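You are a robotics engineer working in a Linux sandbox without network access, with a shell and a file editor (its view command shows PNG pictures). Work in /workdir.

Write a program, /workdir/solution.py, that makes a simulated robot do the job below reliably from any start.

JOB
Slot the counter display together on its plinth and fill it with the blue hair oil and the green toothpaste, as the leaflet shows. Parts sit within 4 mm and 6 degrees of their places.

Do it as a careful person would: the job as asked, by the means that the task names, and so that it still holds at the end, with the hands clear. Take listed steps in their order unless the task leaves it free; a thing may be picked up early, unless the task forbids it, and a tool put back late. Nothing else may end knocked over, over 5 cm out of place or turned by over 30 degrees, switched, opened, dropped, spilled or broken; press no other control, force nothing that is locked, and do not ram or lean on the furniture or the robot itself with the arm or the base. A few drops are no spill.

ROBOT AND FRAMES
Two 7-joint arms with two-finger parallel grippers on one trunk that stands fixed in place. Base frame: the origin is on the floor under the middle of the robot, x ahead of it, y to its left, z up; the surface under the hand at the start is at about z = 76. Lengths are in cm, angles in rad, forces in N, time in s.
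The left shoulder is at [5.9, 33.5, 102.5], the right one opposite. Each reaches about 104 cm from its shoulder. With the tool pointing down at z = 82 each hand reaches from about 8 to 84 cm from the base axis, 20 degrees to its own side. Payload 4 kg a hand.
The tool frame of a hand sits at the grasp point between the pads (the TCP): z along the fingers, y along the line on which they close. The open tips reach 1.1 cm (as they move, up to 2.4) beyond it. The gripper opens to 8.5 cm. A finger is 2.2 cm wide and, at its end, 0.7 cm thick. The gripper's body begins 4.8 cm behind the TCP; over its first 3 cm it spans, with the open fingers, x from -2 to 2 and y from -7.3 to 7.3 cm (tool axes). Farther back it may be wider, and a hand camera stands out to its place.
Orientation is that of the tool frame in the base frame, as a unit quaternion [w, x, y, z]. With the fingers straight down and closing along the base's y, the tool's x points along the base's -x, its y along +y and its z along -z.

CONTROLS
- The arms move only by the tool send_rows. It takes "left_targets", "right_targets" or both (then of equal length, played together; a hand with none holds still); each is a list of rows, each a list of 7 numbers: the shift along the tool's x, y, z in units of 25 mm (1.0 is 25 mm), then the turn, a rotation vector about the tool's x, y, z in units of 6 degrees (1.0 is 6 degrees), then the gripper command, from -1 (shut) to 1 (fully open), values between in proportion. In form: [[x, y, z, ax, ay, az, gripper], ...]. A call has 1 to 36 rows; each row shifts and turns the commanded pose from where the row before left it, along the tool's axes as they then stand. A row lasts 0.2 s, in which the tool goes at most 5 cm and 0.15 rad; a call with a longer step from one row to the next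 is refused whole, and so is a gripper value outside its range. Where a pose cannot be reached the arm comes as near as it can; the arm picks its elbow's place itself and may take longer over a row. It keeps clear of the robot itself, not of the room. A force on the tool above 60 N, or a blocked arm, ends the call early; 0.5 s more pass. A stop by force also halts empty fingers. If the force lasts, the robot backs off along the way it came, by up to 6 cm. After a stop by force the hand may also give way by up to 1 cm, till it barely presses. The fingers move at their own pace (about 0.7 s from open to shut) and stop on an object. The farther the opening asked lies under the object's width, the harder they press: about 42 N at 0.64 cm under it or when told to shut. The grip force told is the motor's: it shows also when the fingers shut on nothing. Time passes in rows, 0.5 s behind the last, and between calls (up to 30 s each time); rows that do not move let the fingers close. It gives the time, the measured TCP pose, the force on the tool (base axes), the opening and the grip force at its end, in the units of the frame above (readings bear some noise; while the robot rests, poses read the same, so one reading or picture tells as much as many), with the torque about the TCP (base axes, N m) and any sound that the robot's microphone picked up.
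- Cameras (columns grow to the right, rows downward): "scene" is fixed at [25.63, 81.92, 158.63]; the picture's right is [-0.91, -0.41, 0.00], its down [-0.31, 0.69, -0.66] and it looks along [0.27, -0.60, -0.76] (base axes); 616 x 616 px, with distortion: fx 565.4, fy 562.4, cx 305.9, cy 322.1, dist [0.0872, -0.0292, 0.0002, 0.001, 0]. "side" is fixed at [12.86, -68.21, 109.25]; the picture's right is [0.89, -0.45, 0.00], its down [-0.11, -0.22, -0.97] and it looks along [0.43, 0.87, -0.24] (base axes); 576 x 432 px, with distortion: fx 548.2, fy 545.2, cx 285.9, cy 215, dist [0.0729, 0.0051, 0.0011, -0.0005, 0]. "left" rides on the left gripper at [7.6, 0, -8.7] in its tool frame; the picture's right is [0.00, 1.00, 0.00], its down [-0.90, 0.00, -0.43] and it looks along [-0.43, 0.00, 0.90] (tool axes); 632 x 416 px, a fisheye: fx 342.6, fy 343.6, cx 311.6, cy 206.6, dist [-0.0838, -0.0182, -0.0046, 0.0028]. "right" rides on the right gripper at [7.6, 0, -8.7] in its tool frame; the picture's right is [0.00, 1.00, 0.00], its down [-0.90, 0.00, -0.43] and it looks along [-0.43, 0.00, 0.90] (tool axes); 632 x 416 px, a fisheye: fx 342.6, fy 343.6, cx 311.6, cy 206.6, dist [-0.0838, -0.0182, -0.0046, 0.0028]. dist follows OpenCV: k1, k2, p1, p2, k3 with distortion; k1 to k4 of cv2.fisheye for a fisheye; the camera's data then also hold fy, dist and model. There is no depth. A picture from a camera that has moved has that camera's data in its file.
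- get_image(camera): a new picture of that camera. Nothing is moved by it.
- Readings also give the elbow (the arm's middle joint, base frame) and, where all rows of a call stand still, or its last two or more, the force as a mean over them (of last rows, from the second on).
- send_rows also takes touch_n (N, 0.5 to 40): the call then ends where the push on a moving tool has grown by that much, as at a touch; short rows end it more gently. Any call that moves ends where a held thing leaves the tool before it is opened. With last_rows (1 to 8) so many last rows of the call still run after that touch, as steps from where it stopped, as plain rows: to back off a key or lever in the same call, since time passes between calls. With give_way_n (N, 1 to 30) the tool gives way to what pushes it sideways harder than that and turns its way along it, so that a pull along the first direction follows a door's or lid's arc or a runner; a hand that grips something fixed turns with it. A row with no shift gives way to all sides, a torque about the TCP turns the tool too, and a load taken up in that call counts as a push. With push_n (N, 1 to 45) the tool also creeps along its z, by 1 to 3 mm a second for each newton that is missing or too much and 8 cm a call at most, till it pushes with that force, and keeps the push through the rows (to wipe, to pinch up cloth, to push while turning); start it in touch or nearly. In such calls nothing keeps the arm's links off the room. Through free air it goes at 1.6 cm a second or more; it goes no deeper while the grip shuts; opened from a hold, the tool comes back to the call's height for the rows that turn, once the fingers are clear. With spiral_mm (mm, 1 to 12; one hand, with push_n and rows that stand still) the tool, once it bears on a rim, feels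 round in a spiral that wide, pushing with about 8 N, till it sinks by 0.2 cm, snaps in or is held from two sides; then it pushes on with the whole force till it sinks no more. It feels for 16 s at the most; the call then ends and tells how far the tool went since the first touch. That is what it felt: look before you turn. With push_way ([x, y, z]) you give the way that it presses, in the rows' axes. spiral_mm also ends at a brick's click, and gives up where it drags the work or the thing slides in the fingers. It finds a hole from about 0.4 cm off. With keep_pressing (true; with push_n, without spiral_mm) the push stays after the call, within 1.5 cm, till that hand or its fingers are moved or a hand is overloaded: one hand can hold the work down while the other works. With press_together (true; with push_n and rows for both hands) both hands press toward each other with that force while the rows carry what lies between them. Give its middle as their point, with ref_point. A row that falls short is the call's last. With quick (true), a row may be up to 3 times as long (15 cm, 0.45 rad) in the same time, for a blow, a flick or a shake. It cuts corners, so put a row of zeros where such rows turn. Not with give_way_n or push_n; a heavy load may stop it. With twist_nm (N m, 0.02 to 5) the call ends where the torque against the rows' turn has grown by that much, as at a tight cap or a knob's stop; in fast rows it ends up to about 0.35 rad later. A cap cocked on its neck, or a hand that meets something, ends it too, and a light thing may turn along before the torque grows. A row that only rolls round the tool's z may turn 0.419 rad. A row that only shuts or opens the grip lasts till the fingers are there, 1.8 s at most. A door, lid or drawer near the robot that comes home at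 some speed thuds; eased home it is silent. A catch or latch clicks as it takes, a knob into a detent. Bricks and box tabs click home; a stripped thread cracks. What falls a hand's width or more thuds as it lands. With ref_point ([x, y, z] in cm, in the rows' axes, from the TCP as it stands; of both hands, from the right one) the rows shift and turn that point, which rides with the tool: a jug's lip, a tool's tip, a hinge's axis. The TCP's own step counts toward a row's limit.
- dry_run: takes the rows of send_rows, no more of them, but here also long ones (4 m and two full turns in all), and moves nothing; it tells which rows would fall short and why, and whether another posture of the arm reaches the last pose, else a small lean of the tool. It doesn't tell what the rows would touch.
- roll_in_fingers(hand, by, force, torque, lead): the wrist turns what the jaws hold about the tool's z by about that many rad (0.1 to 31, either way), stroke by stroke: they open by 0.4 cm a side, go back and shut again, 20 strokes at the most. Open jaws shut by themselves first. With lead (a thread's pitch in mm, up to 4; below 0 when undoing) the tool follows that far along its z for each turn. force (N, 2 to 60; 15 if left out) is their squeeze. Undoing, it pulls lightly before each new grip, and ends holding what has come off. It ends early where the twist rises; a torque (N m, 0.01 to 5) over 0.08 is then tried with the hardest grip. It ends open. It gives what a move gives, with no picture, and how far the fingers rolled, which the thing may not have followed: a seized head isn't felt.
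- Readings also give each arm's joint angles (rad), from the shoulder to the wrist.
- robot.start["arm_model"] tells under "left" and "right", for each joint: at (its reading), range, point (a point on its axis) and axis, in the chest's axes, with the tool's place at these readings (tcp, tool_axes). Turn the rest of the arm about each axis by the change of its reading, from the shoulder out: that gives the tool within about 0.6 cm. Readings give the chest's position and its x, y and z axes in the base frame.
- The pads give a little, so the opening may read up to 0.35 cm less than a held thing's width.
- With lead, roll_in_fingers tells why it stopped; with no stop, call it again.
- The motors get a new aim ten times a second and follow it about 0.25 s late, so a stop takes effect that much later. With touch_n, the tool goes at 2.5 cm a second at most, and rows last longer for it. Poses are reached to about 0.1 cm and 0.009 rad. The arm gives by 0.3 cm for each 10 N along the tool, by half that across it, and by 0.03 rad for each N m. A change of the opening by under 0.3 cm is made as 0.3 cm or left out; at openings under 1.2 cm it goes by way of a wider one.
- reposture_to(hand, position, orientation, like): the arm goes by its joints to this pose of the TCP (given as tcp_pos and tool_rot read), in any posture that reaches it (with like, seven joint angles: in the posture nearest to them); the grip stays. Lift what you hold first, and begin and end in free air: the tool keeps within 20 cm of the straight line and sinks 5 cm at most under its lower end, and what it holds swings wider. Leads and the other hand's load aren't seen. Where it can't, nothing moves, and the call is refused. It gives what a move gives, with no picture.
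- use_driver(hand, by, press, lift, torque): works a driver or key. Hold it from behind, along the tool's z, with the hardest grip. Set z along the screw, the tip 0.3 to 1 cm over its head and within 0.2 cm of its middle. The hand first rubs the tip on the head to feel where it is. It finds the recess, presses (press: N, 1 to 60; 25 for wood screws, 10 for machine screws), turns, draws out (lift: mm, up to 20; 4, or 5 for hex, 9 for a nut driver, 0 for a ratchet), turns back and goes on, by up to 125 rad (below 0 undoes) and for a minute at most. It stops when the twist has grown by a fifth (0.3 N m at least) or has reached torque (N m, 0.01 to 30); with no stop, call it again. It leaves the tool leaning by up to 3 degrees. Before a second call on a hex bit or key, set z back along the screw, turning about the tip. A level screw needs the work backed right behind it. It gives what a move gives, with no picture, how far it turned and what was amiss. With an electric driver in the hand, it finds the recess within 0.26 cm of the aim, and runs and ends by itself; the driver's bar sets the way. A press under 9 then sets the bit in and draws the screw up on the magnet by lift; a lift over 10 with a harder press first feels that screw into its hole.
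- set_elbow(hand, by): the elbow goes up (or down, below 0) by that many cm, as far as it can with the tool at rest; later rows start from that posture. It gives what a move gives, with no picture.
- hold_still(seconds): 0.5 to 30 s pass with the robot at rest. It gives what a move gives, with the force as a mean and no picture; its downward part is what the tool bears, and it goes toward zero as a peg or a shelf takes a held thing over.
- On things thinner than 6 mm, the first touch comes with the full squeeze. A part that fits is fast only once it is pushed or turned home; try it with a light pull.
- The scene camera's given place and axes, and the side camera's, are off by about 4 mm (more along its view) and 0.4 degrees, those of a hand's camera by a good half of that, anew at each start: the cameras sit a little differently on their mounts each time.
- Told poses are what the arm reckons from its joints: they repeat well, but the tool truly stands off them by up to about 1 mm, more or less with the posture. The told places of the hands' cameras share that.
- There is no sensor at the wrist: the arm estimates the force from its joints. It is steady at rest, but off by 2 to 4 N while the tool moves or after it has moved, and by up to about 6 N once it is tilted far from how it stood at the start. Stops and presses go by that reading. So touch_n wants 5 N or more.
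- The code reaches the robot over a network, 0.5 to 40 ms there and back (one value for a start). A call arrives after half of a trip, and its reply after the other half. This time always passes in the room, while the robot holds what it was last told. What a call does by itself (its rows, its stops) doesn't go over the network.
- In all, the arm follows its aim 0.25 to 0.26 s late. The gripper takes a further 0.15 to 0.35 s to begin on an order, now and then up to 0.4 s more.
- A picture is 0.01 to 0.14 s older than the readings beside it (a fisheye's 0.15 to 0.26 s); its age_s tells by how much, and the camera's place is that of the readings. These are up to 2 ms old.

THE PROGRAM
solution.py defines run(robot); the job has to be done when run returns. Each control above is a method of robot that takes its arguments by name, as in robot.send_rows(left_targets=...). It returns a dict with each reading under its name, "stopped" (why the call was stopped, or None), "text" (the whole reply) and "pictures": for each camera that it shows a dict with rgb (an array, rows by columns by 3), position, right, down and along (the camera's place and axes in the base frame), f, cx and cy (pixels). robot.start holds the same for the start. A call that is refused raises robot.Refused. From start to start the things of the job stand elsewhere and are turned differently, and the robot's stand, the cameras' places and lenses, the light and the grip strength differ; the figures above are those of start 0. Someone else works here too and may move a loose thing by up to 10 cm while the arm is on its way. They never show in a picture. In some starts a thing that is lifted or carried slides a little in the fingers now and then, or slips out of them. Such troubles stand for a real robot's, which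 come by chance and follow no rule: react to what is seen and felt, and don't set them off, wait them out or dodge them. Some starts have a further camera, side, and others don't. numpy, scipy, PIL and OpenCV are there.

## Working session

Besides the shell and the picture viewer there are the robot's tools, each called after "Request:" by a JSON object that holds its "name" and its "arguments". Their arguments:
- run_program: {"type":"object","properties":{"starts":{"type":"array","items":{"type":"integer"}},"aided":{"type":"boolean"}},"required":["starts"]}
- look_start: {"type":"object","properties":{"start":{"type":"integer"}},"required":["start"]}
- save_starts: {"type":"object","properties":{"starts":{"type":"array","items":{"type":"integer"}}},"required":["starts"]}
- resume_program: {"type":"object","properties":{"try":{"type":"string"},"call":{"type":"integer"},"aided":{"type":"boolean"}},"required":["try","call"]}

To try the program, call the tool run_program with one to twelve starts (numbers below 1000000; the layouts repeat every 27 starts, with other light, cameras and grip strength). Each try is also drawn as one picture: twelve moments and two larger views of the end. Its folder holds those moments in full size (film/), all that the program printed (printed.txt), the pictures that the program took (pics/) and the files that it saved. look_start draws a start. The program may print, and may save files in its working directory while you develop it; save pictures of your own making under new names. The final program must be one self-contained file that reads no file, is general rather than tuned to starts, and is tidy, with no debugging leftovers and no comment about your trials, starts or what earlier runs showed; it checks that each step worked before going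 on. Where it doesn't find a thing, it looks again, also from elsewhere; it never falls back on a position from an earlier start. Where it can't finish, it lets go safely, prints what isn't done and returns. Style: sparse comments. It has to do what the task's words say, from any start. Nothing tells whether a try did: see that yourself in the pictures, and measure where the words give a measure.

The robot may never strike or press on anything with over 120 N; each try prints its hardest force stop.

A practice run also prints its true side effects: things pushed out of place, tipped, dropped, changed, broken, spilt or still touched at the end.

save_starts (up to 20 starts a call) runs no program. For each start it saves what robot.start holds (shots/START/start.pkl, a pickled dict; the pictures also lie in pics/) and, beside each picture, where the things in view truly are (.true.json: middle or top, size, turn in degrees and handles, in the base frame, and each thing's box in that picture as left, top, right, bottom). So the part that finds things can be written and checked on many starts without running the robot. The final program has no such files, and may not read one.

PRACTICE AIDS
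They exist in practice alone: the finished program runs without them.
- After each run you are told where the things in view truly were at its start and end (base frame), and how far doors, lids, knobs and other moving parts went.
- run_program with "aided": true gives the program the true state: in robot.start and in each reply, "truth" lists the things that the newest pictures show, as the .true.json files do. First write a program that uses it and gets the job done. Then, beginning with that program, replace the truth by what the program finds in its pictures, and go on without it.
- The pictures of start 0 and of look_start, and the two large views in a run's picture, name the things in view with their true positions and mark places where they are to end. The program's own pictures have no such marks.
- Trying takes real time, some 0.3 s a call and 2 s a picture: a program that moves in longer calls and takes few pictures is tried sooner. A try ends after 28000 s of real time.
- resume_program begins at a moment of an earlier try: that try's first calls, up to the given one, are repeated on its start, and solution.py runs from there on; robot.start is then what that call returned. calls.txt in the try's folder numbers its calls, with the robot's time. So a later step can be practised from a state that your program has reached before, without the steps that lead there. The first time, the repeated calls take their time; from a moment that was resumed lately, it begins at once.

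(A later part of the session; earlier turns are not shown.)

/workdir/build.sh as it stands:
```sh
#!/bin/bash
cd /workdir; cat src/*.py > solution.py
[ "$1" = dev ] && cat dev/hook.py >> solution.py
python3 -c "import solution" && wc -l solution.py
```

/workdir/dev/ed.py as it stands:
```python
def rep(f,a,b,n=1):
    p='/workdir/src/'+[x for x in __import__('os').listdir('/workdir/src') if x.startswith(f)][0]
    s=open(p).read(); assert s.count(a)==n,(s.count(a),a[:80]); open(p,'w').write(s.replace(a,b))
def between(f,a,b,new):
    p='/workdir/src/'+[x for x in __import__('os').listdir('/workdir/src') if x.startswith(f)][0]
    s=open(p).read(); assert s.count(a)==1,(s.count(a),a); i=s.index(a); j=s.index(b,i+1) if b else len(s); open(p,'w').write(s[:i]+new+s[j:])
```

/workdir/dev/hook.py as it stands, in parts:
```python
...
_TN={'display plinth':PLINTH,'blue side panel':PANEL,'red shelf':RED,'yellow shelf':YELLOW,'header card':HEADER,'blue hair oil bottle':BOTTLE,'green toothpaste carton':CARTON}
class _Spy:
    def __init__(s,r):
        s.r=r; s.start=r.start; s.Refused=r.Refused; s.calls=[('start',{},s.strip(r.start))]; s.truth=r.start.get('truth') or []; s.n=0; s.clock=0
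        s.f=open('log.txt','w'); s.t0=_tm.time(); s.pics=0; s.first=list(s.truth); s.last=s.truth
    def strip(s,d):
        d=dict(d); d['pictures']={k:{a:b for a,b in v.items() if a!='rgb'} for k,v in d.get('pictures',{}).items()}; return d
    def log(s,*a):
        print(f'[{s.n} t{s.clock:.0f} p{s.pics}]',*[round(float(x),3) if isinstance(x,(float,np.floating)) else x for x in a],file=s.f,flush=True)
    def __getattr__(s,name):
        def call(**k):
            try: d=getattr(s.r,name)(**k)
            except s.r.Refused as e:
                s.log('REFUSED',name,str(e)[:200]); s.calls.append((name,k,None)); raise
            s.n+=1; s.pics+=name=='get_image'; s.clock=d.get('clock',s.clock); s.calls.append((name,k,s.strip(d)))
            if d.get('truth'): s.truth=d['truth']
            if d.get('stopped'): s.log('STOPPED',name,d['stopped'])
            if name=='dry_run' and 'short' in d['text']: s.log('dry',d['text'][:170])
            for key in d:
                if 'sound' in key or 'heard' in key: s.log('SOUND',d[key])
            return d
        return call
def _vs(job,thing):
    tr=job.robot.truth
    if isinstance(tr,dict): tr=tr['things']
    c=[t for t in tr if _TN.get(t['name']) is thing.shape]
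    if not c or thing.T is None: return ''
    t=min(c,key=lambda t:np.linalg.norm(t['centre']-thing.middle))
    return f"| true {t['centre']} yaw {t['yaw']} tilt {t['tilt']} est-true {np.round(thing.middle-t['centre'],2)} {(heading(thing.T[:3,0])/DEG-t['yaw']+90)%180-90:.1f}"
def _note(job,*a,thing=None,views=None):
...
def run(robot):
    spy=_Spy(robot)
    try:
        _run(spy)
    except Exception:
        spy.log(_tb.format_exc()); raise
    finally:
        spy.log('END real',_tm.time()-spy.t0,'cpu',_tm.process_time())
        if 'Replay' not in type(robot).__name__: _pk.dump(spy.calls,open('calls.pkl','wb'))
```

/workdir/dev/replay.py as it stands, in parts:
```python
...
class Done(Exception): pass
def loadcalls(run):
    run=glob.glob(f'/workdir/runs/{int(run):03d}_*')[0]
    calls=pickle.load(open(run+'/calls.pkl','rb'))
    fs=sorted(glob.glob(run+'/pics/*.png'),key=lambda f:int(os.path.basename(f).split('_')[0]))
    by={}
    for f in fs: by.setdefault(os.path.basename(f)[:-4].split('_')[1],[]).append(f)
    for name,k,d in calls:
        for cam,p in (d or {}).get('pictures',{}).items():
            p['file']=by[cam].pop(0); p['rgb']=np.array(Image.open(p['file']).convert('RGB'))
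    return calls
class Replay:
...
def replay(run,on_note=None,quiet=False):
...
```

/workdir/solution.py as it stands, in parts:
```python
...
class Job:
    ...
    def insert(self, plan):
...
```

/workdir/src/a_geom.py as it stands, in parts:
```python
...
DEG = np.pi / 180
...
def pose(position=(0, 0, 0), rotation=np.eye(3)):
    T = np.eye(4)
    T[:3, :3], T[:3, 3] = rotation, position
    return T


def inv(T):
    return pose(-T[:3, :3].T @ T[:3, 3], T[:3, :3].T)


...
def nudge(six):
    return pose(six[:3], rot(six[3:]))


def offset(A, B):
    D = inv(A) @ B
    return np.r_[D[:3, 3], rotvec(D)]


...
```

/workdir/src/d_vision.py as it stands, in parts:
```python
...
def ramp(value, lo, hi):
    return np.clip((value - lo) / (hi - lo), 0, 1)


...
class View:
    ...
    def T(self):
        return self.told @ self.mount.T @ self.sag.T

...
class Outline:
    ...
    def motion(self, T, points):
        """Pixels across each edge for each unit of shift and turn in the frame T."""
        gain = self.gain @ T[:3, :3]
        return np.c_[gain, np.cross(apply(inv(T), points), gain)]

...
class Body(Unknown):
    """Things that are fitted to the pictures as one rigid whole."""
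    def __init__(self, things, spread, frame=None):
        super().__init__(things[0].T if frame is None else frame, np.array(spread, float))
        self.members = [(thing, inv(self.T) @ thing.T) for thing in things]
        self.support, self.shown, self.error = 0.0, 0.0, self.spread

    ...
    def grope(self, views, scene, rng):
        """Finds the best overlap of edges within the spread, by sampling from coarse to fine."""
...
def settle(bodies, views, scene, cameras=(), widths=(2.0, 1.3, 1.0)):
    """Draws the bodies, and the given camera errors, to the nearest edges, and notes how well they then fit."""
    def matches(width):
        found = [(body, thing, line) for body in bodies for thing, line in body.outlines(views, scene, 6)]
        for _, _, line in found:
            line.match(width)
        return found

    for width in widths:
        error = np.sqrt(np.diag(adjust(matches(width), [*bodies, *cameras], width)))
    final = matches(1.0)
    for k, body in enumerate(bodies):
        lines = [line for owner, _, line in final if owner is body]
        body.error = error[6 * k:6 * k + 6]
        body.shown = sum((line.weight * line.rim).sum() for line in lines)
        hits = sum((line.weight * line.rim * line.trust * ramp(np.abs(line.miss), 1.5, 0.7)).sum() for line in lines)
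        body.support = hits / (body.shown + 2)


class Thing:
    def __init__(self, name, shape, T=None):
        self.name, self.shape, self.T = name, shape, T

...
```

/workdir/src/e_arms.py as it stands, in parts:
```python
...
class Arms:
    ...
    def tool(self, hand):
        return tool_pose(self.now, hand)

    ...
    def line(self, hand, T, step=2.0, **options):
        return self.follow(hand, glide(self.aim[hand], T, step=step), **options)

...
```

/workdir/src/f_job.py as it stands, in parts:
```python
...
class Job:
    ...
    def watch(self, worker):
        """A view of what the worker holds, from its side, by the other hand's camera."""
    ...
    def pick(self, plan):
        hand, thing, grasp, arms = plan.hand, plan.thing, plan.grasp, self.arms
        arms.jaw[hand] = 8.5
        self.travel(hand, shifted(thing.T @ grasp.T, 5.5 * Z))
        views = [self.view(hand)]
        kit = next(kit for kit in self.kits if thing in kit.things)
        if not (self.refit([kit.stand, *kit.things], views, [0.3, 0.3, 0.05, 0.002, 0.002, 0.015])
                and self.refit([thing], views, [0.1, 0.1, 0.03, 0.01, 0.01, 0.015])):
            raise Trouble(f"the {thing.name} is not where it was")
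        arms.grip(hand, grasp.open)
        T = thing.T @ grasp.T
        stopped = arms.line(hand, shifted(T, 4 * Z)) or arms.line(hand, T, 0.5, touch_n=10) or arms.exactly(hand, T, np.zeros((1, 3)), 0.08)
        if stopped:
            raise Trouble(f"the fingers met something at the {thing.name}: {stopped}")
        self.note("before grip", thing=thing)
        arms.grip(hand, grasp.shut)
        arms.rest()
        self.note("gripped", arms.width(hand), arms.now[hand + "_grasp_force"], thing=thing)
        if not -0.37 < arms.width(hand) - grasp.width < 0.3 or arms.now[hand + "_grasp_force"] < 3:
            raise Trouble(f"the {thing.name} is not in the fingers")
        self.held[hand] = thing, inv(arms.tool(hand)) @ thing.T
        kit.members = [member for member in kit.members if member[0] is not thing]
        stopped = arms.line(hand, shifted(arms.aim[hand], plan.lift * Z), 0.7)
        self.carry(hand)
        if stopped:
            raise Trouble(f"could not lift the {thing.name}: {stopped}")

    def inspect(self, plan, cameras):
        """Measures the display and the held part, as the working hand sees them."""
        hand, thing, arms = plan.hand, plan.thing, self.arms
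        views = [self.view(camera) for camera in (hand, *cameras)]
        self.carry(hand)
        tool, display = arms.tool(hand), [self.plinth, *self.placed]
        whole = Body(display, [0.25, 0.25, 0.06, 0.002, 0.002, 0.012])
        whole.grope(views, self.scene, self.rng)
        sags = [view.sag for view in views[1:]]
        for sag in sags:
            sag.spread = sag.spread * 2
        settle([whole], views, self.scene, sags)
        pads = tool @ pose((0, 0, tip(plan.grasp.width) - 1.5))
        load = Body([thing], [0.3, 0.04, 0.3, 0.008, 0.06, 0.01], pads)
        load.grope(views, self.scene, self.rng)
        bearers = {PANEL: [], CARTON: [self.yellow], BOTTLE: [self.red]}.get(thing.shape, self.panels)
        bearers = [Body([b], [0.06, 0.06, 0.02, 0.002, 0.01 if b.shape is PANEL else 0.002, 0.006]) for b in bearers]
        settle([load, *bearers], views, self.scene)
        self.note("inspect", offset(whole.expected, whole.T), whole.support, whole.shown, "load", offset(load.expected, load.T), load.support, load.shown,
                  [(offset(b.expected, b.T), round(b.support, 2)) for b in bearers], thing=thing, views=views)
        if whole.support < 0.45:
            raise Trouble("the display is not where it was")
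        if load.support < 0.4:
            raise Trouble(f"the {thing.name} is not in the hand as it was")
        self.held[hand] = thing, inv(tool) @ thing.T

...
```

View /tmp/o.png

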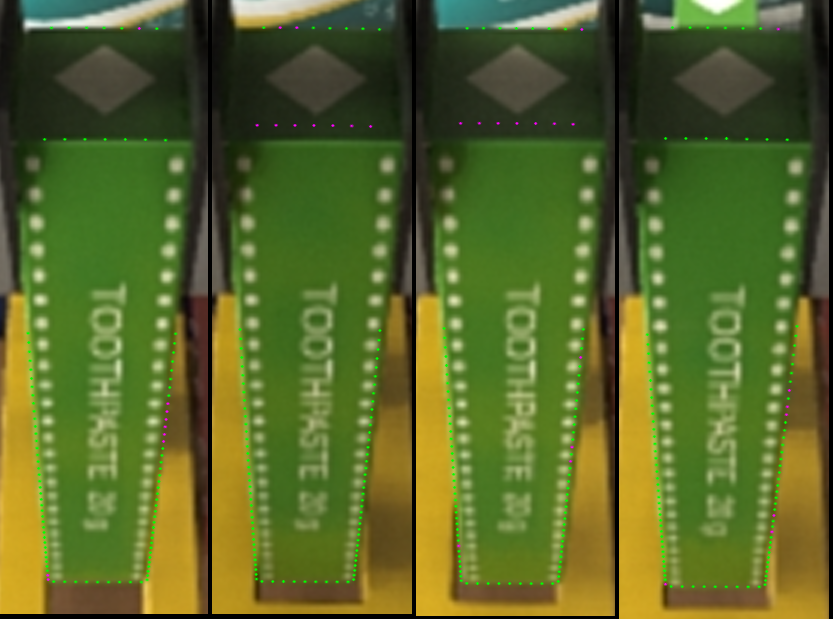

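```bash
cd /workdir && cat > /tmp/e.py <<'E'
exec(open('/workdir/dev/ed.py').read())
rep('a','''    return pose(-T[:3, :3].T @ T[:3, 3], T[:3, :3].T)
''','''    return np.linalg.inv(T)
''')
rep('d','''        body.support = hits / (body.shown + 2)
''','''        body.support = hits / (body.shown + 2)
        if lines:
            stake = np.vstack([np.abs(line.motion(body.T, line.points)) * line.weight[:, None] for line in lines])
            hit = np.concatenate([line.trust * ramp(np.abs(line.miss), 1.5, 0.7) for line in lines])
            body.backing = hit @ stake / (stake.sum(0) + 1e-6)
''')
rep('d','''self.support, self.shown, self.error = 0.0, 0.0, self.spread''','''self.support, self.shown, self.error, self.backing = 0.0, 0.0, self.spread, np.zeros(6)''')
rep('f','''        self.held[hand] = thing, inv(arms.tool(hand)) @ thing.T
        kit''','''        self.held[hand] = thing, nudge(offset(arms.tool(hand), thing.T @ grasp.T) * [1, 0, 1, 0, 1, 0]) @ inv(grasp.T)
        kit''')
rep('f','''        load = Body([thing], [0.3, 0.04, 0.3, 0.008, 0.06, 0.01], pads)
        load.grope(views, self.scene, self.rng)
''','''        if cameras:
            load = Body([thing], [0.4, 0.05, 0.4, 0.008, 0.08, 0.01], pads)
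            load.grope(views, self.scene, self.rng)
        else:
            load = Body([thing], [0.06, 0.05, 0.04, 0.008, 0.02, 0.01], pads)
            load.grope(views, self.scene, self.rng)
''')
rep('f','''load.support, load.shown,''','''load.support, load.shown, load.backing[[0, 2, 4]],''')
rep('f','''        if load.support < 0.4:
''','''        if not cameras and load.backing[[0, 2, 4]].min() < 0.5:
            return self.inspect(plan, self.watch(hand))
        if load.support < 0.4:
''')
s=open('dev/hook.py').read()
s=s.replace("""*[round(float(x),3) if isinstance(x,(float,np.floating)) else x for x in a],file""","*map(_fmt,a),file")
s=s.replace("class _Spy:","""import re as _re
def _fmt(x):
    if isinstance(x,(float,np.floating)): return f'{x:.2f}'.replace('0.','.',abs(x)<1)
    if isinstance(x,np.ndarray) and x.shape==(6,): return '<'+' '.join(map(_fmt,x[:3]))+'|'+' '.join(f'{v/DEG:.1f}' for v in x[3:])+'>'
    if isinstance(x,(list,tuple,np.ndarray)): return '['+' '.join(map(_fmt,x))+']'
    x=_re.sub('; the commanded pose now.*','',str(x))
    return _re.sub(r'stopped in row (\\d+) \\((\\w+) hand\\): the force on the tool changed by as much as was asked',r'touch@\\1',x)
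class _Spy:""")
s=s.replace("""if d.get('stopped'): s.log""","""if d.get('stopped') and 'as was asked' not in d['stopped']: s.log""")
s=s.replace("""f"| true {t['centre']} yaw {t['yaw']} tilt {t['tilt']} est-true {np.round(thing.middle-t['centre'],2)}""","""f"| T {' '.join(map(str,t['centre']))} y{t['yaw']:.0f} t{t['tilt']} d{_fmt(thing.middle-t['centre'])}""")
open('dev/hook.py','w').write(s)
E
python3 /tmp/e.py && ./build.sh dev
```

```text
1273 solution.py
```

Request:
{"name": "run_program", "arguments": {"starts": [0,1,2,3], "aided": true}}

```text
start 0: the program crashed; ended at 7 s after 8 calls; force stops 0; side effects: none; picture: runs/008_start0/film.png
truly, at the start (base frame, cm): display plinth middle [48.3, 18.1, 77.1], turned 161.0 degrees; blue side panel middle [54.1, 48.0, 84.8], turned -102.0 degrees; blue side panel middle [52.4, 40.2, 84.8], turned -102.0 degrees; red shelf middle [41.9, -12.6, 77.8], turned -82.0 degrees; yellow shelf middle [49.4, -11.5, 77.8], turned -82.0 degrees; header card middle [36.5, 47.8, 80.2], turned -96.0 degrees; blue hair oil bottle middle [62.2, -2.2, 81.8], turned -101.0 degrees; green toothpaste carton middle [68.1, -3.4, 82.1], turned -101.0 degrees; blue hair oil bottle middle [61.3, -6.9, 81.8], turned -101.0 degrees; green toothpaste carton middle [67.2, -8.1, 82.1], turned -101.0 degrees; blue hair oil bottle middle [60.4, -11.6, 81.8], turned -101.0 degrees; green toothpaste carton middle [66.3, -12.8, 82.1], turned -101.0 degrees; blue hair oil bottle middle [59.4, -16.3, 81.8], turned -101.0 degrees; green toothpaste carton middle [65.3, -17.5, 82.1], turned -101.0 degrees; blue hair oil bottle middle [58.5, -21.0, 81.8], turned -101.0 degrees; green toothpaste carton middle [64.4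, -22.2, 82.1], turned -101.0 degrees
truly, at the end (base frame, cm): display plinth middle [48.3, 18.1, 77.1], turned 161.0 degrees; blue side panel middle [54.1, 48.0, 84.8], turned -102.0 degrees; blue side panel middle [52.4, 40.2, 84.8], turned -102.0 degrees; red shelf middle [41.9, -12.6, 77.8], turned -82.0 degrees; yellow shelf middle [49.4, -11.5, 77.8], turned -82.0 degrees; header card middle [36.5, 47.8, 80.2], turned -96.0 degrees; blue hair oil bottle middle [62.2, -2.2, 81.8], turned -101.0 degrees; green toothpaste carton middle [68.1, -3.4, 82.1], turned -101.0 degrees; blue hair oil bottle middle [61.3, -6.9, 81.8], turned -101.0 degrees; green toothpaste carton middle [67.2, -8.1, 82.1], turned -101.0 degrees; blue hair oil bottle middle [60.4, -11.6, 81.8], turned -101.0 degrees; green toothpaste carton middle [66.3, -12.8, 82.1], turned -101.0 degrees; blue hair oil bottle middle [59.4, -16.3, 81.8], turned -101.0 degrees; green toothpaste carton middle [65.3, -17.5, 82.1], turned -101.0 degrees; blue hair oil bottle middle [58.5, -21.0, 81.8], turned -101.0 degrees; green toothpaste carton middle [64.4, -22.2, 82.1], turned -101.0 degrees
Traceback (most recent call last):
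  File "solution.py", line 1268, in run
    _run(spy)
    ~~~~^^^^^
  File "solution.py", line 1213, in run
    job.work()
    ~~~~~~~~^^
  File "solution.py", line 1200, in work
    self.survey()
    ~~~~~~~~~~~^^
  File "solution.py", line 905, in survey
    missing = [kit for kit in missing if not self.find_kit(kit, views)]
                                             ~~~~~~~~~~~~~^^^^^^^^^^^^
  File "solution.py", line 877, in find_kit
    self.note("kit", kit.name, best and (best[0], best[2]))
    ~~~~~~~~~^^^^^^^^^^^^^^^^^^^^^^^^^^^^^^^^^^^^^^^^^^^^^^
  File "solution.py", line 1258, in _note
    job.robot.log(*a,_vs(job,thing) if thing else '')
    ~~~~~~~~~~~~~^^^^^^^^^^^^^^^^^^^^^^^^^^^^^^^^^^^^
  File "solution.py", line 1236, in log
    print(f'[{s.n} t{s.clock:.0f} p{s.pics}]',*map(_fmt,a),file=s.f,flush=True)
    ~~~~~^^^^^^^^^^^^^^^^^^^^^^^^^^^^^^^^^^^^^^^^^^^^^^^^^^^^^^^^^^^^^^^^^^^^^^
  File "solution.py", line 1226, in _fmt
    if isinstance(x,(list,tuple,np.ndarray)): return '['+' '.join(map(_fmt,x))+']'
                                                         ~~~~~~~~^^^^^^^^^^^^^
  File "solution.py", line 1224, in _fmt
    if isinstance(x,(float,np.floating)): return f'{x:.2f}'.replace('0.','.',abs(x)<1)
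                                                 ~~~~~~~~~~~~~~~~~~^^^^^^^^^^^^^^^^^^^
TypeError: 'numpy.bool' object cannot be interpreted as an integer

start 1: the program crashed; ended at 9 s after 8 calls; force stops 0; side effects: none; picture: runs/008_start1/film.png
truly, at the start (base frame, cm): display plinth middle [50.8, 20.7, 77.1], turned 40.0 degrees; blue side panel middle [57.4, 50.3, 84.8], turned -97.0 degrees; blue side panel middle [56.4, 42.4, 84.8], turned -97.0 degrees; red shelf middle [46.8, -9.0, 77.8], turned -83.0 degrees; yellow shelf middle [54.3, -8.0, 77.8], turned -83.0 degrees; header card middle [40.3, 48.4, 80.2], turned -86.0 degrees; blue hair oil bottle middle [63.1, -1.4, 81.8], turned -86.0 degrees; green toothpaste carton middle [69.1, -1.0, 82.1], turned -86.0 degrees; blue hair oil bottle middle [63.4, -6.1, 81.8], turned -86.0 degrees; green toothpaste carton middle [69.4, -5.7, 82.1], turned -86.0 degrees; blue hair oil bottle middle [63.8, -10.9, 81.8], turned -86.0 degrees; green toothpaste carton middle [69.8, -10.5, 82.1], turned -86.0 degrees; blue hair oil bottle middle [64.1, -15.7, 81.8], turned -86.0 degrees; green toothpaste carton middle [70.1, -15.3, 82.1], turned -86.0 degrees; blue hair oil bottle middle [64.4, -20.5, 81.8], turned -86.0 degrees; green toothpaste carton middle [70.4, -20.1, 82.1], turned -86.0 degrees
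truly, at the end (base frame, cm): display plinth middle [50.8, 20.7, 77.1], turned 40.0 degrees; blue side panel middle [57.4, 50.3, 84.8], turned -97.0 degrees; blue side panel middle [56.4, 42.4, 84.8], turned -97.0 degrees; red shelf middle [46.8, -9.0, 77.8], turned -83.0 degrees; yellow shelf middle [54.3, -8.0, 77.8], turned -83.0 degrees; header card middle [40.3, 48.4, 80.2], turned -86.0 degrees; blue hair oil bottle middle [63.1, -1.4, 81.8], turned -86.0 degrees; green toothpaste carton middle [69.1, -1.0, 82.1], turned -86.0 degrees; blue hair oil bottle middle [63.4, -6.1, 81.8], turned -86.0 degrees; green toothpaste carton middle [69.4, -5.7, 82.1], turned -86.0 degrees; blue hair oil bottle middle [63.8, -10.9, 81.8], turned -86.0 degrees; green toothpaste carton middle [69.8, -10.5, 82.1], turned -86.0 degrees; blue hair oil bottle middle [64.1, -15.7, 81.8], turned -86.0 degrees; green toothpaste carton middle [70.1, -15.3, 82.1], turned -86.0 degrees; blue hair oil bottle middle [64.4, -20.5, 81.8], turned -86.0 degrees; green toothpaste carton middle [70.4, -20.1, 82.1], turned -86.0 degrees
Traceback (most recent call last):
  File "solution.py", line 1268, in run
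    _run(spy)
    ~~~~^^^^^
  File "solution.py", line 1213, in run
    job.work()
    ~~~~~~~~^^
  File "solution.py", line 1200, in work
    self.survey()
    ~~~~~~~~~~~^^
  File "solution.py", line 905, in survey
    missing = [kit for kit in missing if not self.find_kit(kit, views)]
                                             ~~~~~~~~~~~~~^^^^^^^^^^^^
  File "solution.py", line 877, in find_kit
    self.note("kit", kit.name, best and (best[0], best[2]))
    ~~~~~~~~~^^^^^^^^^^^^^^^^^^^^^^^^^^^^^^^^^^^^^^^^^^^^^^
  File "solution.py", line 1258, in _note
    job.robot.log(*a,_vs(job,thing) if thing else '')
    ~~~~~~~~~~~~~^^^^^^^^^^^^^^^^^^^^^^^^^^^^^^^^^^^^
  File "solution.py", line 1236, in log
    print(f'[{s.n} t{s.clock:.0f} p{s.pics}]',*map(_fmt,a),file=s.f,flush=True)
    ~~~~~^^^^^^^^^^^^^^^^^^^^^^^^^^^^^^^^^^^^^^^^^^^^^^^^^^^^^^^^^^^^^^^^^^^^^^
  File "solution.py", line 1226, in _fmt
    if isinstance(x,(list,tuple,np.ndarray)): return '['+' '.join(map(_fmt,x))+']'
                                                         ~~~~~~~~^^^^^^^^^^^^^
  File "solution.py", line 1224, in _fmt
    if isinstance(x,(float,np.floating)): return f'{x:.2f}'.replace('0.','.',abs(x)<1)
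                                                 ~~~~~~~~~~~~~~~~~~^^^^^^^^^^^^^^^^^^^
TypeError: 'numpy.bool' object cannot be interpreted as an integer

start 2: the program crashed; ended at 18 s after 9 calls; force stops 0; side effects: none; picture: runs/008_start2/film.png
truly, at the start (base frame, cm): display plinth middle [49.7, 9.9, 77.1], turned 77.0 degrees; blue side panel middle [51.1, 43.8, 84.8], turned -91.0 degrees; blue side panel middle [50.9, 35.8, 84.8], turned -91.0 degrees; red shelf middle [41.4, -21.5, 77.8], turned -87.0 degrees; yellow shelf middle [49.0, -21.1, 77.8], turned -87.0 degrees; header card middle [36.7, 40.2, 80.2], turned -94.0 degrees; blue hair oil bottle middle [57.4, -11.8, 81.8], turned -85.0 degrees; green toothpaste carton middle [63.3, -11.2, 82.1], turned -85.0 degrees; blue hair oil bottle middle [57.8, -16.5, 81.8], turned -85.0 degrees; green toothpaste carton middle [63.8, -16.0, 82.1], turned -85.0 degrees; blue hair oil bottle middle [58.3, -21.3, 81.8], turned -85.0 degrees; green toothpaste carton middle [64.2, -20.8, 82.1], turned -85.0 degrees; blue hair oil bottle middle [58.7, -26.1, 81.8], turned -85.0 degrees; green toothpaste carton middle [64.7, -25.5, 82.1], turned -85.0 degrees; blue hair oil bottle middle [59.2, -30.9, 81.8], turned -85.0 degrees; green toothpaste carton middle [65.1, -30.3, 82.1], turned -85.0 degrees
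truly, at the end (base frame, cm): display plinth middle [49.7, 9.9, 77.1], turned 77.0 degrees; blue side panel middle [51.1, 43.8, 84.8], turned -91.0 degrees; blue side panel middle [50.9, 35.8, 84.8], turned -91.0 degrees; red shelf middle [41.4, -21.5, 77.8], turned -87.0 degrees; yellow shelf middle [49.0, -21.1, 77.8], turned -87.0 degrees; header card middle [36.7, 40.2, 80.2], turned -94.0 degrees; blue hair oil bottle middle [57.4, -11.8, 81.8], turned -85.0 degrees; green toothpaste carton middle [63.3, -11.2, 82.1], turned -85.0 degrees; blue hair oil bottle middle [57.8, -16.5, 81.8], turned -85.0 degrees; green toothpaste carton middle [63.8, -16.0, 82.1], turned -85.0 degrees; blue hair oil bottle middle [58.3, -21.3, 81.8], turned -85.0 degrees; green toothpaste carton middle [64.2, -20.8, 82.1], turned -85.0 degrees; blue hair oil bottle middle [58.7, -26.1, 81.8], turned -85.0 degrees; green toothpaste carton middle [64.7, -25.5, 82.1], turned -85.0 degrees; blue hair oil bottle middle [59.2, -30.9, 81.8], turned -85.0 degrees; green toothpaste carton middle [65.1, -30.3, 82.1], turned -85.0 degrees
Traceback (most recent call last):
  File "solution.py", line 1268, in run
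    _run(spy)
    ~~~~^^^^^
  File "solution.py", line 1213, in run
    job.work()
    ~~~~~~~~^^
  File "solution.py", line 1200, in work
    self.survey()
    ~~~~~~~~~~~^^
  File "solution.py", line 905, in survey
    missing = [kit for kit in missing if not self.find_kit(kit, views)]
                                             ~~~~~~~~~~~~~^^^^^^^^^^^^
  File "solution.py", line 877, in find_kit
    self.note("kit", kit.name, best and (best[0], best[2]))
    ~~~~~~~~~^^^^^^^^^^^^^^^^^^^^^^^^^^^^^^^^^^^^^^^^^^^^^^
  File "solution.py", line 1258, in _note
    job.robot.log(*a,_vs(job,thing) if thing else '')
    ~~~~~~~~~~~~~^^^^^^^^^^^^^^^^^^^^^^^^^^^^^^^^^^^^
  File "solution.py", line 1236, in log
    print(f'[{s.n} t{s.clock:.0f} p{s.pics}]',*map(_fmt,a),file=s.f,flush=True)
    ~~~~~^^^^^^^^^^^^^^^^^^^^^^^^^^^^^^^^^^^^^^^^^^^^^^^^^^^^^^^^^^^^^^^^^^^^^^
  File "solution.py", line 1226, in _fmt
    if isinstance(x,(list,tuple,np.ndarray)): return '['+' '.join(map(_fmt,x))+']'
                                                         ~~~~~~~~^^^^^^^^^^^^^
  File "solution.py", line 1224, in _fmt
    if isinstance(x,(float,np.floating)): return f'{x:.2f}'.replace('0.','.',abs(x)<1)
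                                                 ~~~~~~~~~~~~~~~~~~^^^^^^^^^^^^^^^^^^^
TypeError: 'numpy.bool' object cannot be interpreted as an integer

start 3: the program crashed; ended at 7 s after 8 calls; force stops 0; side effects: none; picture: runs/008_start3/film.png
truly, at the start (base frame, cm): display plinth middle [48.0, 20.2, 77.1], turned -83.0 degrees; blue side panel middle [48.9, 49.7, 84.8], turned -106.0 degrees; blue side panel middle [46.7, 42.0, 84.8], turned -106.0 degrees; red shelf middle [39.2, -12.4, 77.8], turned -90.0 degrees; yellow shelf middle [46.8, -12.5, 77.8], turned -90.0 degrees; header card middle [32.3, 42.5, 80.2], turned -73.0 degrees; blue hair oil bottle middle [56.9, -1.8, 81.8], turned -91.0 degrees; green toothpaste carton middle [62.9, -1.8, 82.1], turned -91.0 degrees; blue hair oil bottle middle [56.8, -6.6, 81.8], turned -91.0 degrees; green toothpaste carton middle [62.8, -6.6, 82.1], turned -91.0 degrees; blue hair oil bottle middle [56.8, -11.4, 81.8], turned -91.0 degrees; green toothpaste carton middle [62.8, -11.4, 82.1], turned -91.0 degrees; blue hair oil bottle middle [56.7, -16.2, 81.8], turned -91.0 degrees; green toothpaste carton middle [62.7, -16.2, 82.1], turned -91.0 degrees; blue hair oil bottle middle [56.7, -21.0, 81.8], turned -91.0 degrees; green toothpaste carton middle [62.7, -21.0, 82.1], turned -91.0 degrees
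truly, at the end (base frame, cm): display plinth middle [48.0, 20.2, 77.1], turned -83.0 degrees; blue side panel middle [48.9, 49.7, 84.8], turned -106.0 degrees; blue side panel middle [46.7, 42.0, 84.8], turned -106.0 degrees; red shelf middle [39.2, -12.4, 77.8], turned -90.0 degrees; yellow shelf middle [46.8, -12.5, 77.8], turned -90.0 degrees; header card middle [32.3, 42.5, 80.2], turned -73.0 degrees; blue hair oil bottle middle [56.9, -1.8, 81.8], turned -91.0 degrees; green toothpaste carton middle [62.9, -1.8, 82.1], turned -91.0 degrees; blue hair oil bottle middle [56.8, -6.6, 81.8], turned -91.0 degrees; green toothpaste carton middle [62.8, -6.6, 82.1], turned -91.0 degrees; blue hair oil bottle middle [56.8, -11.4, 81.8], turned -91.0 degrees; green toothpaste carton middle [62.8, -11.4, 82.1], turned -91.0 degrees; blue hair oil bottle middle [56.7, -16.2, 81.8], turned -91.0 degrees; green toothpaste carton middle [62.7, -16.2, 82.1], turned -91.0 degrees; blue hair oil bottle middle [56.7, -21.0, 81.8], turned -91.0 degrees; green toothpaste carton middle [62.7, -21.0, 82.1], turned -91.0 degrees
Traceback (most recent call last):
  File "solution.py", line 1268, in run
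    _run(spy)
    ~~~~^^^^^
  File "solution.py", line 1213, in run
    job.work()
    ~~~~~~~~^^
  File "solution.py", line 1200, in work
    self.survey()
    ~~~~~~~~~~~^^
  File "solution.py", line 905, in survey
    missing = [kit for kit in missing if not self.find_kit(kit, views)]
                                             ~~~~~~~~~~~~~^^^^^^^^^^^^
  File "solution.py", line 877, in find_kit
    self.note("kit", kit.name, best and (best[0], best[2]))
    ~~~~~~~~~^^^^^^^^^^^^^^^^^^^^^^^^^^^^^^^^^^^^^^^^^^^^^^
  File "solution.py", line 1258, in _note
    job.robot.log(*a,_vs(job,thing) if thing else '')
    ~~~~~~~~~~~~~^^^^^^^^^^^^^^^^^^^^^^^^^^^^^^^^^^^^
  File "solution.py", line 1236, in log
    print(f'[{s.n} t{s.clock:.0f} p{s.pics}]',*map(_fmt,a),file=s.f,flush=True)
    ~~~~~^^^^^^^^^^^^^^^^^^^^^^^^^^^^^^^^^^^^^^^^^^^^^^^^^^^^^^^^^^^^^^^^^^^^^^
  File "solution.py", line 1226, in _fmt
    if isinstance(x,(list,tuple,np.ndarray)): return '['+' '.join(map(_fmt,x))+']'
                                                         ~~~~~~~~^^^^^^^^^^^^^
  File "solution.py", line 1224, in _fmt
    if isinstance(x,(float,np.floating)): return f'{x:.2f}'.replace('0.','.',abs(x)<1)
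                                                 ~~~~~~~~~~~~~~~~~~^^^^^^^^^^^^^^^^^^^
TypeError: 'numpy.bool' object cannot be interpreted as an integer
```

```bash
cd /workdir && sed -i "s/'.',abs(x)<1)/'.',int(abs(x)<1))/" dev/hook.py && sed -i "s/spy.log(_tb.format_exc()); raise/spy.log(_tb.format_exc()); print('CRASH',_tb.format_exc()[-300:])/" dev/hook.py && sed -i "s/def loadcalls(run):/def loadcalls(run):\n    run,_,st=str(run).partition('_')/; s#{int(run):03d}_\*')#{int(run):03d}_start'+(st or '*'))#" dev/replay.py && cat > dev/smoke.py <<'E'
import sys,os
exec(open('/workdir/dev/replay.py').read())
sys.path.insert(0,'/workdir'); os.makedirs('/tmp/smoke',exist_ok=True); os.chdir('/tmp/smoke')
import solution
solution.run(Replay(sys.argv[1]))
E
./build.sh dev && time python3 dev/smoke.py 7 && grep -E "inspect|END" /tmp/smoke/log.txt | tail -n 16 | cut -c1-230
```

```text
1273 solution.py
CRASH 6]), **options)
               ~~~~~~~~~~~~~~~~~~~~^^^^^^^^^^^^^^^^^^^^^^^^^^^^^^^^^^^^^^^^^^^^^^^
  File "/workdir/solution.py", line 1239, in call
    try: d=getattr(s.r,name)(**k)
           ~~~~~~~~~~~~~~~~~^^^^^
  File "<string>", line 26, in call
Done: diverged at 142: send_rows vs hold_still

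[67 t126 p13] inspect <-.06 .01 .05|-0.1 -0.0 -0.1> .90 242.12 load <-.04 .08 -.06|-0.1 -0.4 0.1> .78 178.21 [.69 .74 .77] [] | T 38.1 21.7 88.9 y-19 t0 d[-.14 -.06 .04] 0.3
[71 t128 p15] inspect <-.01 .01 .01|-0.1 -0.0 0.1> .90 231.47 load <-.04 .02 .05|0.1 -0.1 -0.0> .72 172.35 [.70 .73 .76] [] | T 38.1 21.7 87.1 y-19 t1 d[-.14 .05 .04] 0.3
[76 t133 p17] inspect <.00 .01 .05|-0.0 0.1 0.1> .85 226.40 load <-.01 -.00 -.01|0.1 -0.1 0.0> .75 128.63 [.70 .73 .73] [] | T 38.1 21.6 84.9 y-19 t0 d[-.18 -.00 -.01] 0.3
[101 t178 p21] inspect <-.02 -.17 .02|0.0 0.0 -0.1> .89 491.19 load <-.04 .08 -.03|0.2 -0.7 0.1> .92 181.48 [.78 .80 .77] [] | T 58.4 14.8 89.0 y-19 t0 d[-.11 .00 .02] 0.2
[106 t181 p24] inspect <-.03 .06 .02|-0.0 -0.0 0.1> .87 470.10 load <.04 -.00 -.04|-0.0 0.7 -0.0> .84 179.51 [.69 .76 .70] [] | T 58.5 14.6 87.2 y-19 t1 d[-.13 -.01 .05] 0.2
[114 t188 p27] inspect <.01 .01 .01|-0.1 0.0 0.1> .82 453.91 load <.02 -.03 .02|0.0 0.2 0.1> .82 131.71 [.70 .73 .71] [] | T 58.6 14.7 84.9 y-19 t0 d[-.17 -.03 -.02] 0.1
[134 t212 p29] inspect <.05 -.04 -.17|-0.1 0.1 -0.1> .90 115.59 load <-.02 .04 .03|-0.0 -0.0 0.2> .68 195.72 [.60 .73 .76] [[<.03 .04 -.00|-0.0 0.1 0.2> .84] [<-.02 .03 .00|-0.0 -0.2 -0.1> .63]] | T 48.2 18.0 87.3 y-18 t0 d[-.10 -
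[137 t214 p30] inspect <.06 -.04 .05|-0.0 0.0 -0.1> .95 108.43 load <.02 .03 -.02|0.1 0.1 -0.0> .65 195.72 [.60 .70 .75] [[<.00 -.01 .00|0.0 -0.0 0.0> .81] [<-.01 .01 .00|-0.0 -0.1 -0.0> .75]] | T 48.8 19.7 85.3 y-18 t0 d[-.04 -.0
[141 t220 p30] END real 26.20 cpu 37.24
real	0m27.628s
user	0m36.860s
sys	0m0.533s
```

Request:
{"name": "run_program", "arguments": {"starts": [0,1,2,3], "aided": true}}

```text
start 0: the program ran to its end; ended at 558 s after 391 calls; force stops 0; side effects: cd oil0 is still touched; picture: runs/009_start0/film.png
truly, at the start (base frame, cm): display plinth middle [48.3, 18.1, 77.1], turned 161.0 degrees; blue side panel middle [54.1, 48.0, 84.8], turned -102.0 degrees; blue side panel middle [52.4, 40.2, 84.8], turned -102.0 degrees; red shelf middle [41.9, -12.6, 77.8], turned -82.0 degrees; yellow shelf middle [49.4, -11.5, 77.8], turned -82.0 degrees; header card middle [36.5, 47.8, 80.2], turned -96.0 degrees; blue hair oil bottle middle [62.2, -2.2, 81.8], turned -101.0 degrees; green toothpaste carton middle [68.1, -3.4, 82.1], turned -101.0 degrees; blue hair oil bottle middle [61.3, -6.9, 81.8], turned -101.0 degrees; green toothpaste carton middle [67.2, -8.1, 82.1], turned -101.0 degrees; blue hair oil bottle middle [60.4, -11.6, 81.8], turned -101.0 degrees; green toothpaste carton middle [66.3, -12.8, 82.1], turned -101.0 degrees; blue hair oil bottle middle [59.4, -16.3, 81.8], turned -101.0 degrees; green toothpaste carton middle [65.3, -17.5, 82.1], turned -101.0 degrees; blue hair oil bottle middle [58.5, -21.0, 81.8], turned -101.0 degrees; green toothpaste carton middle [64.4, -22.2, 82.1], turned -101.0 degrees
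truly, at the end (base frame, cm): display plinth middle [48.3, 18.1, 77.1], turned 161.0 degrees; blue side panel middle [58.6, 14.6, 84.8], turned -19.0 degrees; blue side panel middle [38.1, 21.6, 84.8], turned -19.0 degrees; red shelf middle [47.3, 15.0, 81.4], turned -19.0 degrees; yellow shelf middle [48.9, 19.8, 83.4], turned -19.0 degrees; header card middle [36.5, 47.8, 80.2], turned -96.0 degrees; blue hair oil bottle middle [54.4, 12.4, 87.4], turned -19.0 degrees; green toothpaste carton middle [56.1, 17.3, 83.7], turned -19.0 degrees; blue hair oil bottle middle [61.3, -6.9, 81.8], turned -101.0 degrees; green toothpaste carton middle [52.6, 18.5, 83.7], turned 161.0 degrees; blue hair oil bottle middle [60.4, -11.6, 81.8], turned -101.0 degrees; green toothpaste carton middle [48.9, 19.8, 83.7], turned -19.0 degrees; blue hair oil bottle middle [59.4, -16.3, 81.8], turned -101.0 degrees; green toothpaste carton middle [45.3, 21.1, 83.7], turned -19.0 degrees; blue hair oil bottle middle [58.5, -21.0, 81.8], turned -101.0 degrees; green toothpaste carton middle [41.7, 22.3, 83.7], turned -19.0 degrees
Not done: the hair oil bottle does not go in

start 1: the program ran to its end; ended at 911 s after 585 calls; force stops 0; side effects: none; picture: runs/009_start1/film.png
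truly, at the start (base frame, cm): display plinth middle [50.8, 20.7, 77.1], turned 40.0 degrees; blue side panel middle [57.4, 50.3, 84.8], turned -97.0 degrees; blue side panel middle [56.4, 42.4, 84.8], turned -97.0 degrees; red shelf middle [46.8, -9.0, 77.8], turned -83.0 degrees; yellow shelf middle [54.3, -8.0, 77.8], turned -83.0 degrees; header card middle [40.3, 48.4, 80.2], turned -86.0 degrees; blue hair oil bottle middle [63.1, -1.4, 81.8], turned -86.0 degrees; green toothpaste carton middle [69.1, -1.0, 82.1], turned -86.0 degrees; blue hair oil bottle middle [63.4, -6.1, 81.8], turned -86.0 degrees; green toothpaste carton middle [69.4, -5.7, 82.1], turned -86.0 degrees; blue hair oil bottle middle [63.8, -10.9, 81.8], turned -86.0 degrees; green toothpaste carton middle [69.8, -10.5, 82.1], turned -86.0 degrees; blue hair oil bottle middle [64.1, -15.7, 81.8], turned -86.0 degrees; green toothpaste carton middle [70.1, -15.3, 82.1], turned -86.0 degrees; blue hair oil bottle middle [64.4, -20.5, 81.8], turned -86.0 degrees; green toothpaste carton middle [70.4, -20.1, 82.1], turned -86.0 degrees
truly, at the end (base frame, cm): display plinth middle [50.8, 20.7, 77.1], turned 40.0 degrees; blue side panel middle [59.1, 27.7, 84.8], turned -140.0 degrees; blue side panel middle [42.5, 13.8, 84.8], turned -140.0 degrees; red shelf middle [48.6, 23.2, 81.4], turned -140.0 degrees; yellow shelf middle [51.9, 19.5, 83.4], turned -140.0 degrees; header card middle [54.1, 16.9, 92.8], turned -140.0 degrees; blue hair oil bottle middle [54.4, 28.0, 83.4], turned 40.0 degrees; green toothpaste carton middle [57.7, 24.4, 83.7], turned -140.0 degrees; blue hair oil bottle middle [51.5, 25.5, 83.4], turned 40.0 degrees; green toothpaste carton middle [54.7, 22.0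, 83.7], turned -140.0 degrees; blue hair oil bottle middle [48.5, 23.1, 83.4], turned -140.0 degrees; green toothpaste carton middle [51.9, 19.5, 83.7], turned -140.0 degrees; blue hair oil bottle middle [45.7, 20.7, 83.4], turned 40.0 degrees; green toothpaste carton middle [49.0, 17.1, 83.7], turned -140.0 degrees; blue hair oil bottle middle [42.6, 18.3, 83.4], turned 40.0 degrees; green toothpaste carton middle [46.0, 14.6, 83.7], turned 40.0 degrees

start 2: the program ran to its end; ended at 266 s after 159 calls; force stops 0; side effects: none; picture: runs/009_start2/film.png
truly, at the start (base frame, cm): display plinth middle [49.7, 9.9, 77.1], turned 77.0 degrees; blue side panel middle [51.1, 43.8, 84.8], turned -91.0 degrees; blue side panel middle [50.9, 35.8, 84.8], turned -91.0 degrees; red shelf middle [41.4, -21.5, 77.8], turned -87.0 degrees; yellow shelf middle [49.0, -21.1, 77.8], turned -87.0 degrees; header card middle [36.7, 40.2, 80.2], turned -94.0 degrees; blue hair oil bottle middle [57.4, -11.8, 81.8], turned -85.0 degrees; green toothpaste carton middle [63.3, -11.2, 82.1], turned -85.0 degrees; blue hair oil bottle middle [57.8, -16.5, 81.8], turned -85.0 degrees; green toothpaste carton middle [63.8, -16.0, 82.1], turned -85.0 degrees; blue hair oil bottle middle [58.3, -21.3, 81.8], turned -85.0 degrees; green toothpaste carton middle [64.2, -20.8, 82.1], turned -85.0 degrees; blue hair oil bottle middle [58.7, -26.1, 81.8], turned -85.0 degrees; green toothpaste carton middle [64.7, -25.5, 82.1], turned -85.0 degrees; blue hair oil bottle middle [59.2, -30.9, 81.8], turned -85.0 degrees; green toothpaste carton middle [65.1, -30.3, 82.1], turned -85.0 degrees
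truly, at the end (base frame, cm): display plinth middle [49.7, 9.9, 77.1], turned 77.0 degrees; blue side panel middle [52.2, 20.4, 84.8], turned -103.0 degrees; blue side panel middle [47.1, -0.6, 84.8], turned -103.0 degrees; red shelf middle [43.6, -0.8, 81.3], turned -102.0 degrees; yellow shelf middle [51.3, 9.4, 83.4], turned -104.0 degrees; header card middle [36.7, 40.2, 80.2], turned -94.0 degrees; blue hair oil bottle middle [57.4, -11.8, 81.8], turned -85.0 degrees; green toothpaste carton middle [63.3, -11.2, 82.1], turned -85.0 degrees; blue hair oil bottle middle [57.8, -16.5, 81.8], turned -85.0 degrees; green toothpaste carton middle [63.8, -16.0, 82.1], turned -85.0 degrees; blue hair oil bottle middle [58.3, -21.3, 81.8], turned -85.0 degrees; green toothpaste carton middle [64.2, -20.8, 82.1], turned -85.0 degrees; blue hair oil bottle middle [58.7, -26.1, 81.8], turned -85.0 degrees; green toothpaste carton middle [64.7, -25.5, 82.1], turned -85.0 degrees; blue hair oil bottle middle [59.2, -30.9, 81.8], turned -85.0 degrees; green toothpaste carton middle [65.1, -30.3, 82.1], turned -85.0 degrees
Not done: the right hand did not get there: stopped in row 14 (right hand): the held thing left the tool; the commanded pose is now the measured one

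start 3: the program ran to its end; ended at 165 s after 89 calls; force stops 0; side effects: none; picture: runs/009_start3/film.png
truly, at the start (base frame, cm): display plinth middle [48.0, 20.2, 77.1], turned -83.0 degrees; blue side panel middle [48.9, 49.7, 84.8], turned -106.0 degrees; blue side panel middle [46.7, 42.0, 84.8], turned -106.0 degrees; red shelf middle [39.2, -12.4, 77.8], turned -90.0 degrees; yellow shelf middle [46.8, -12.5, 77.8], turned -90.0 degrees; header card middle [32.3, 42.5, 80.2], turned -73.0 degrees; blue hair oil bottle middle [56.9, -1.8, 81.8], turned -91.0 degrees; green toothpaste carton middle [62.9, -1.8, 82.1], turned -91.0 degrees; blue hair oil bottle middle [56.8, -6.6, 81.8], turned -91.0 degrees; green toothpaste carton middle [62.8, -6.6, 82.1], turned -91.0 degrees; blue hair oil bottle middle [56.8, -11.4, 81.8], turned -91.0 degrees; green toothpaste carton middle [62.8, -11.4, 82.1], turned -91.0 degrees; blue hair oil bottle middle [56.7, -16.2, 81.8], turned -91.0 degrees; green toothpaste carton middle [62.7, -16.2, 82.1], turned -91.0 degrees; blue hair oil bottle middle [56.7, -21.0, 81.8], turned -91.0 degrees; green toothpaste carton middle [62.7, -21.0, 82.1], turned -91.0 degrees
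truly, at the end (base frame, cm): display plinth middle [48.0, 20.2, 77.1], turned -83.0 degrees; blue side panel middle [48.6, 48.9, 84.8], turned -106.0 degrees; blue side panel middle [49.4, 9.5, 84.8], turned -83.0 degrees; red shelf middle [39.2, -12.4, 77.8], turned -90.0 degrees; yellow shelf middle [46.8, -12.5, 77.8], turned -90.0 degrees; header card middle [32.3, 42.5, 80.2], turned -73.0 degrees; blue hair oil bottle middle [56.9, -1.8, 81.8], turned -91.0 degrees; green toothpaste carton middle [62.9, -1.8, 82.1], turned -91.0 degrees; blue hair oil bottle middle [56.8, -6.6, 81.8], turned -91.0 degrees; green toothpaste carton middle [62.8, -6.6, 82.1], turned -91.0 degrees; blue hair oil bottle middle [56.8, -11.4, 81.8], turned -91.0 degrees; green toothpaste carton middle [62.8, -11.4, 82.1], turned -91.0 degrees; blue hair oil bottle middle [56.7, -16.2, 81.8], turned -91.0 degrees; green toothpaste carton middle [62.7, -16.2, 82.1], turned -91.0 degrees; blue hair oil bottle middle [56.7, -21.0, 81.8], turned -91.0 degrees; green toothpaste carton middle [62.7, -21.0, 82.1], turned -91.0 degrees
Not done: the side panel is not where it was
```

```bash
cd /workdir && for d in runs/009_*; do echo $d; cat $d/printed.txt; tail -n 3 $d/log.txt | cut -c1-260; done
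```

```text
runs/009_start0
Not done: the hair oil bottle does not go in
[389 t555 p69] entry <.02 .05 3.90|0.1 -0.1 0.1> [-.60 .60 .10] | T 54.4 12.5 87.0 y-19 t2 d[-.08 .14 .33] 0.4
[390 t557 p69] down touch@7 3.79 [-.30 .50 .60] | T 54.5 12.4 86.9 y-19 t2 d[-.15 .20 .32] 0.4
[391 t558 p69] END real 750.66 cpu 50.60
runs/009_start1
[578 t892 p97] seated? .10 .31 
[580 t896 p97] released | T 54.1 16.9 92.8 y-140 t0 d[.12 -.01 .07] -0.2
[585 t911 p97] END real 1251.73 cpu 64.88
runs/009_start2
Not done: the right hand did not get there: stopped in row 14 (right hand): the held thing left the tool; the commanded pose is now the measured one
[159 t266 p29] STOPPED send_rows stopped in row 14 (right hand): the held thing left the tool; the commanded pose is now the measured one
[159 t266 p29] travel right [43.83 11.20 86.76] stopped in row 14 (right hand): the held thing left the tool; the commanded pose is now the measured one 
[159 t266 p29] END real 339.06 cpu 31.01
runs/009_start3
Not done: the side panel is not where it was
[84 t152 p17] plan side panel left -1 1.81 [[.42 -.00 .00] 1.57] 311.57 14.70 
[89 t165 p18] refit side panels 2 <.59 -.15 .01|0.0 0.0 -1.6> .35 113.94 
[89 t165 p18] END real 220.40 cpu 28.54
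```

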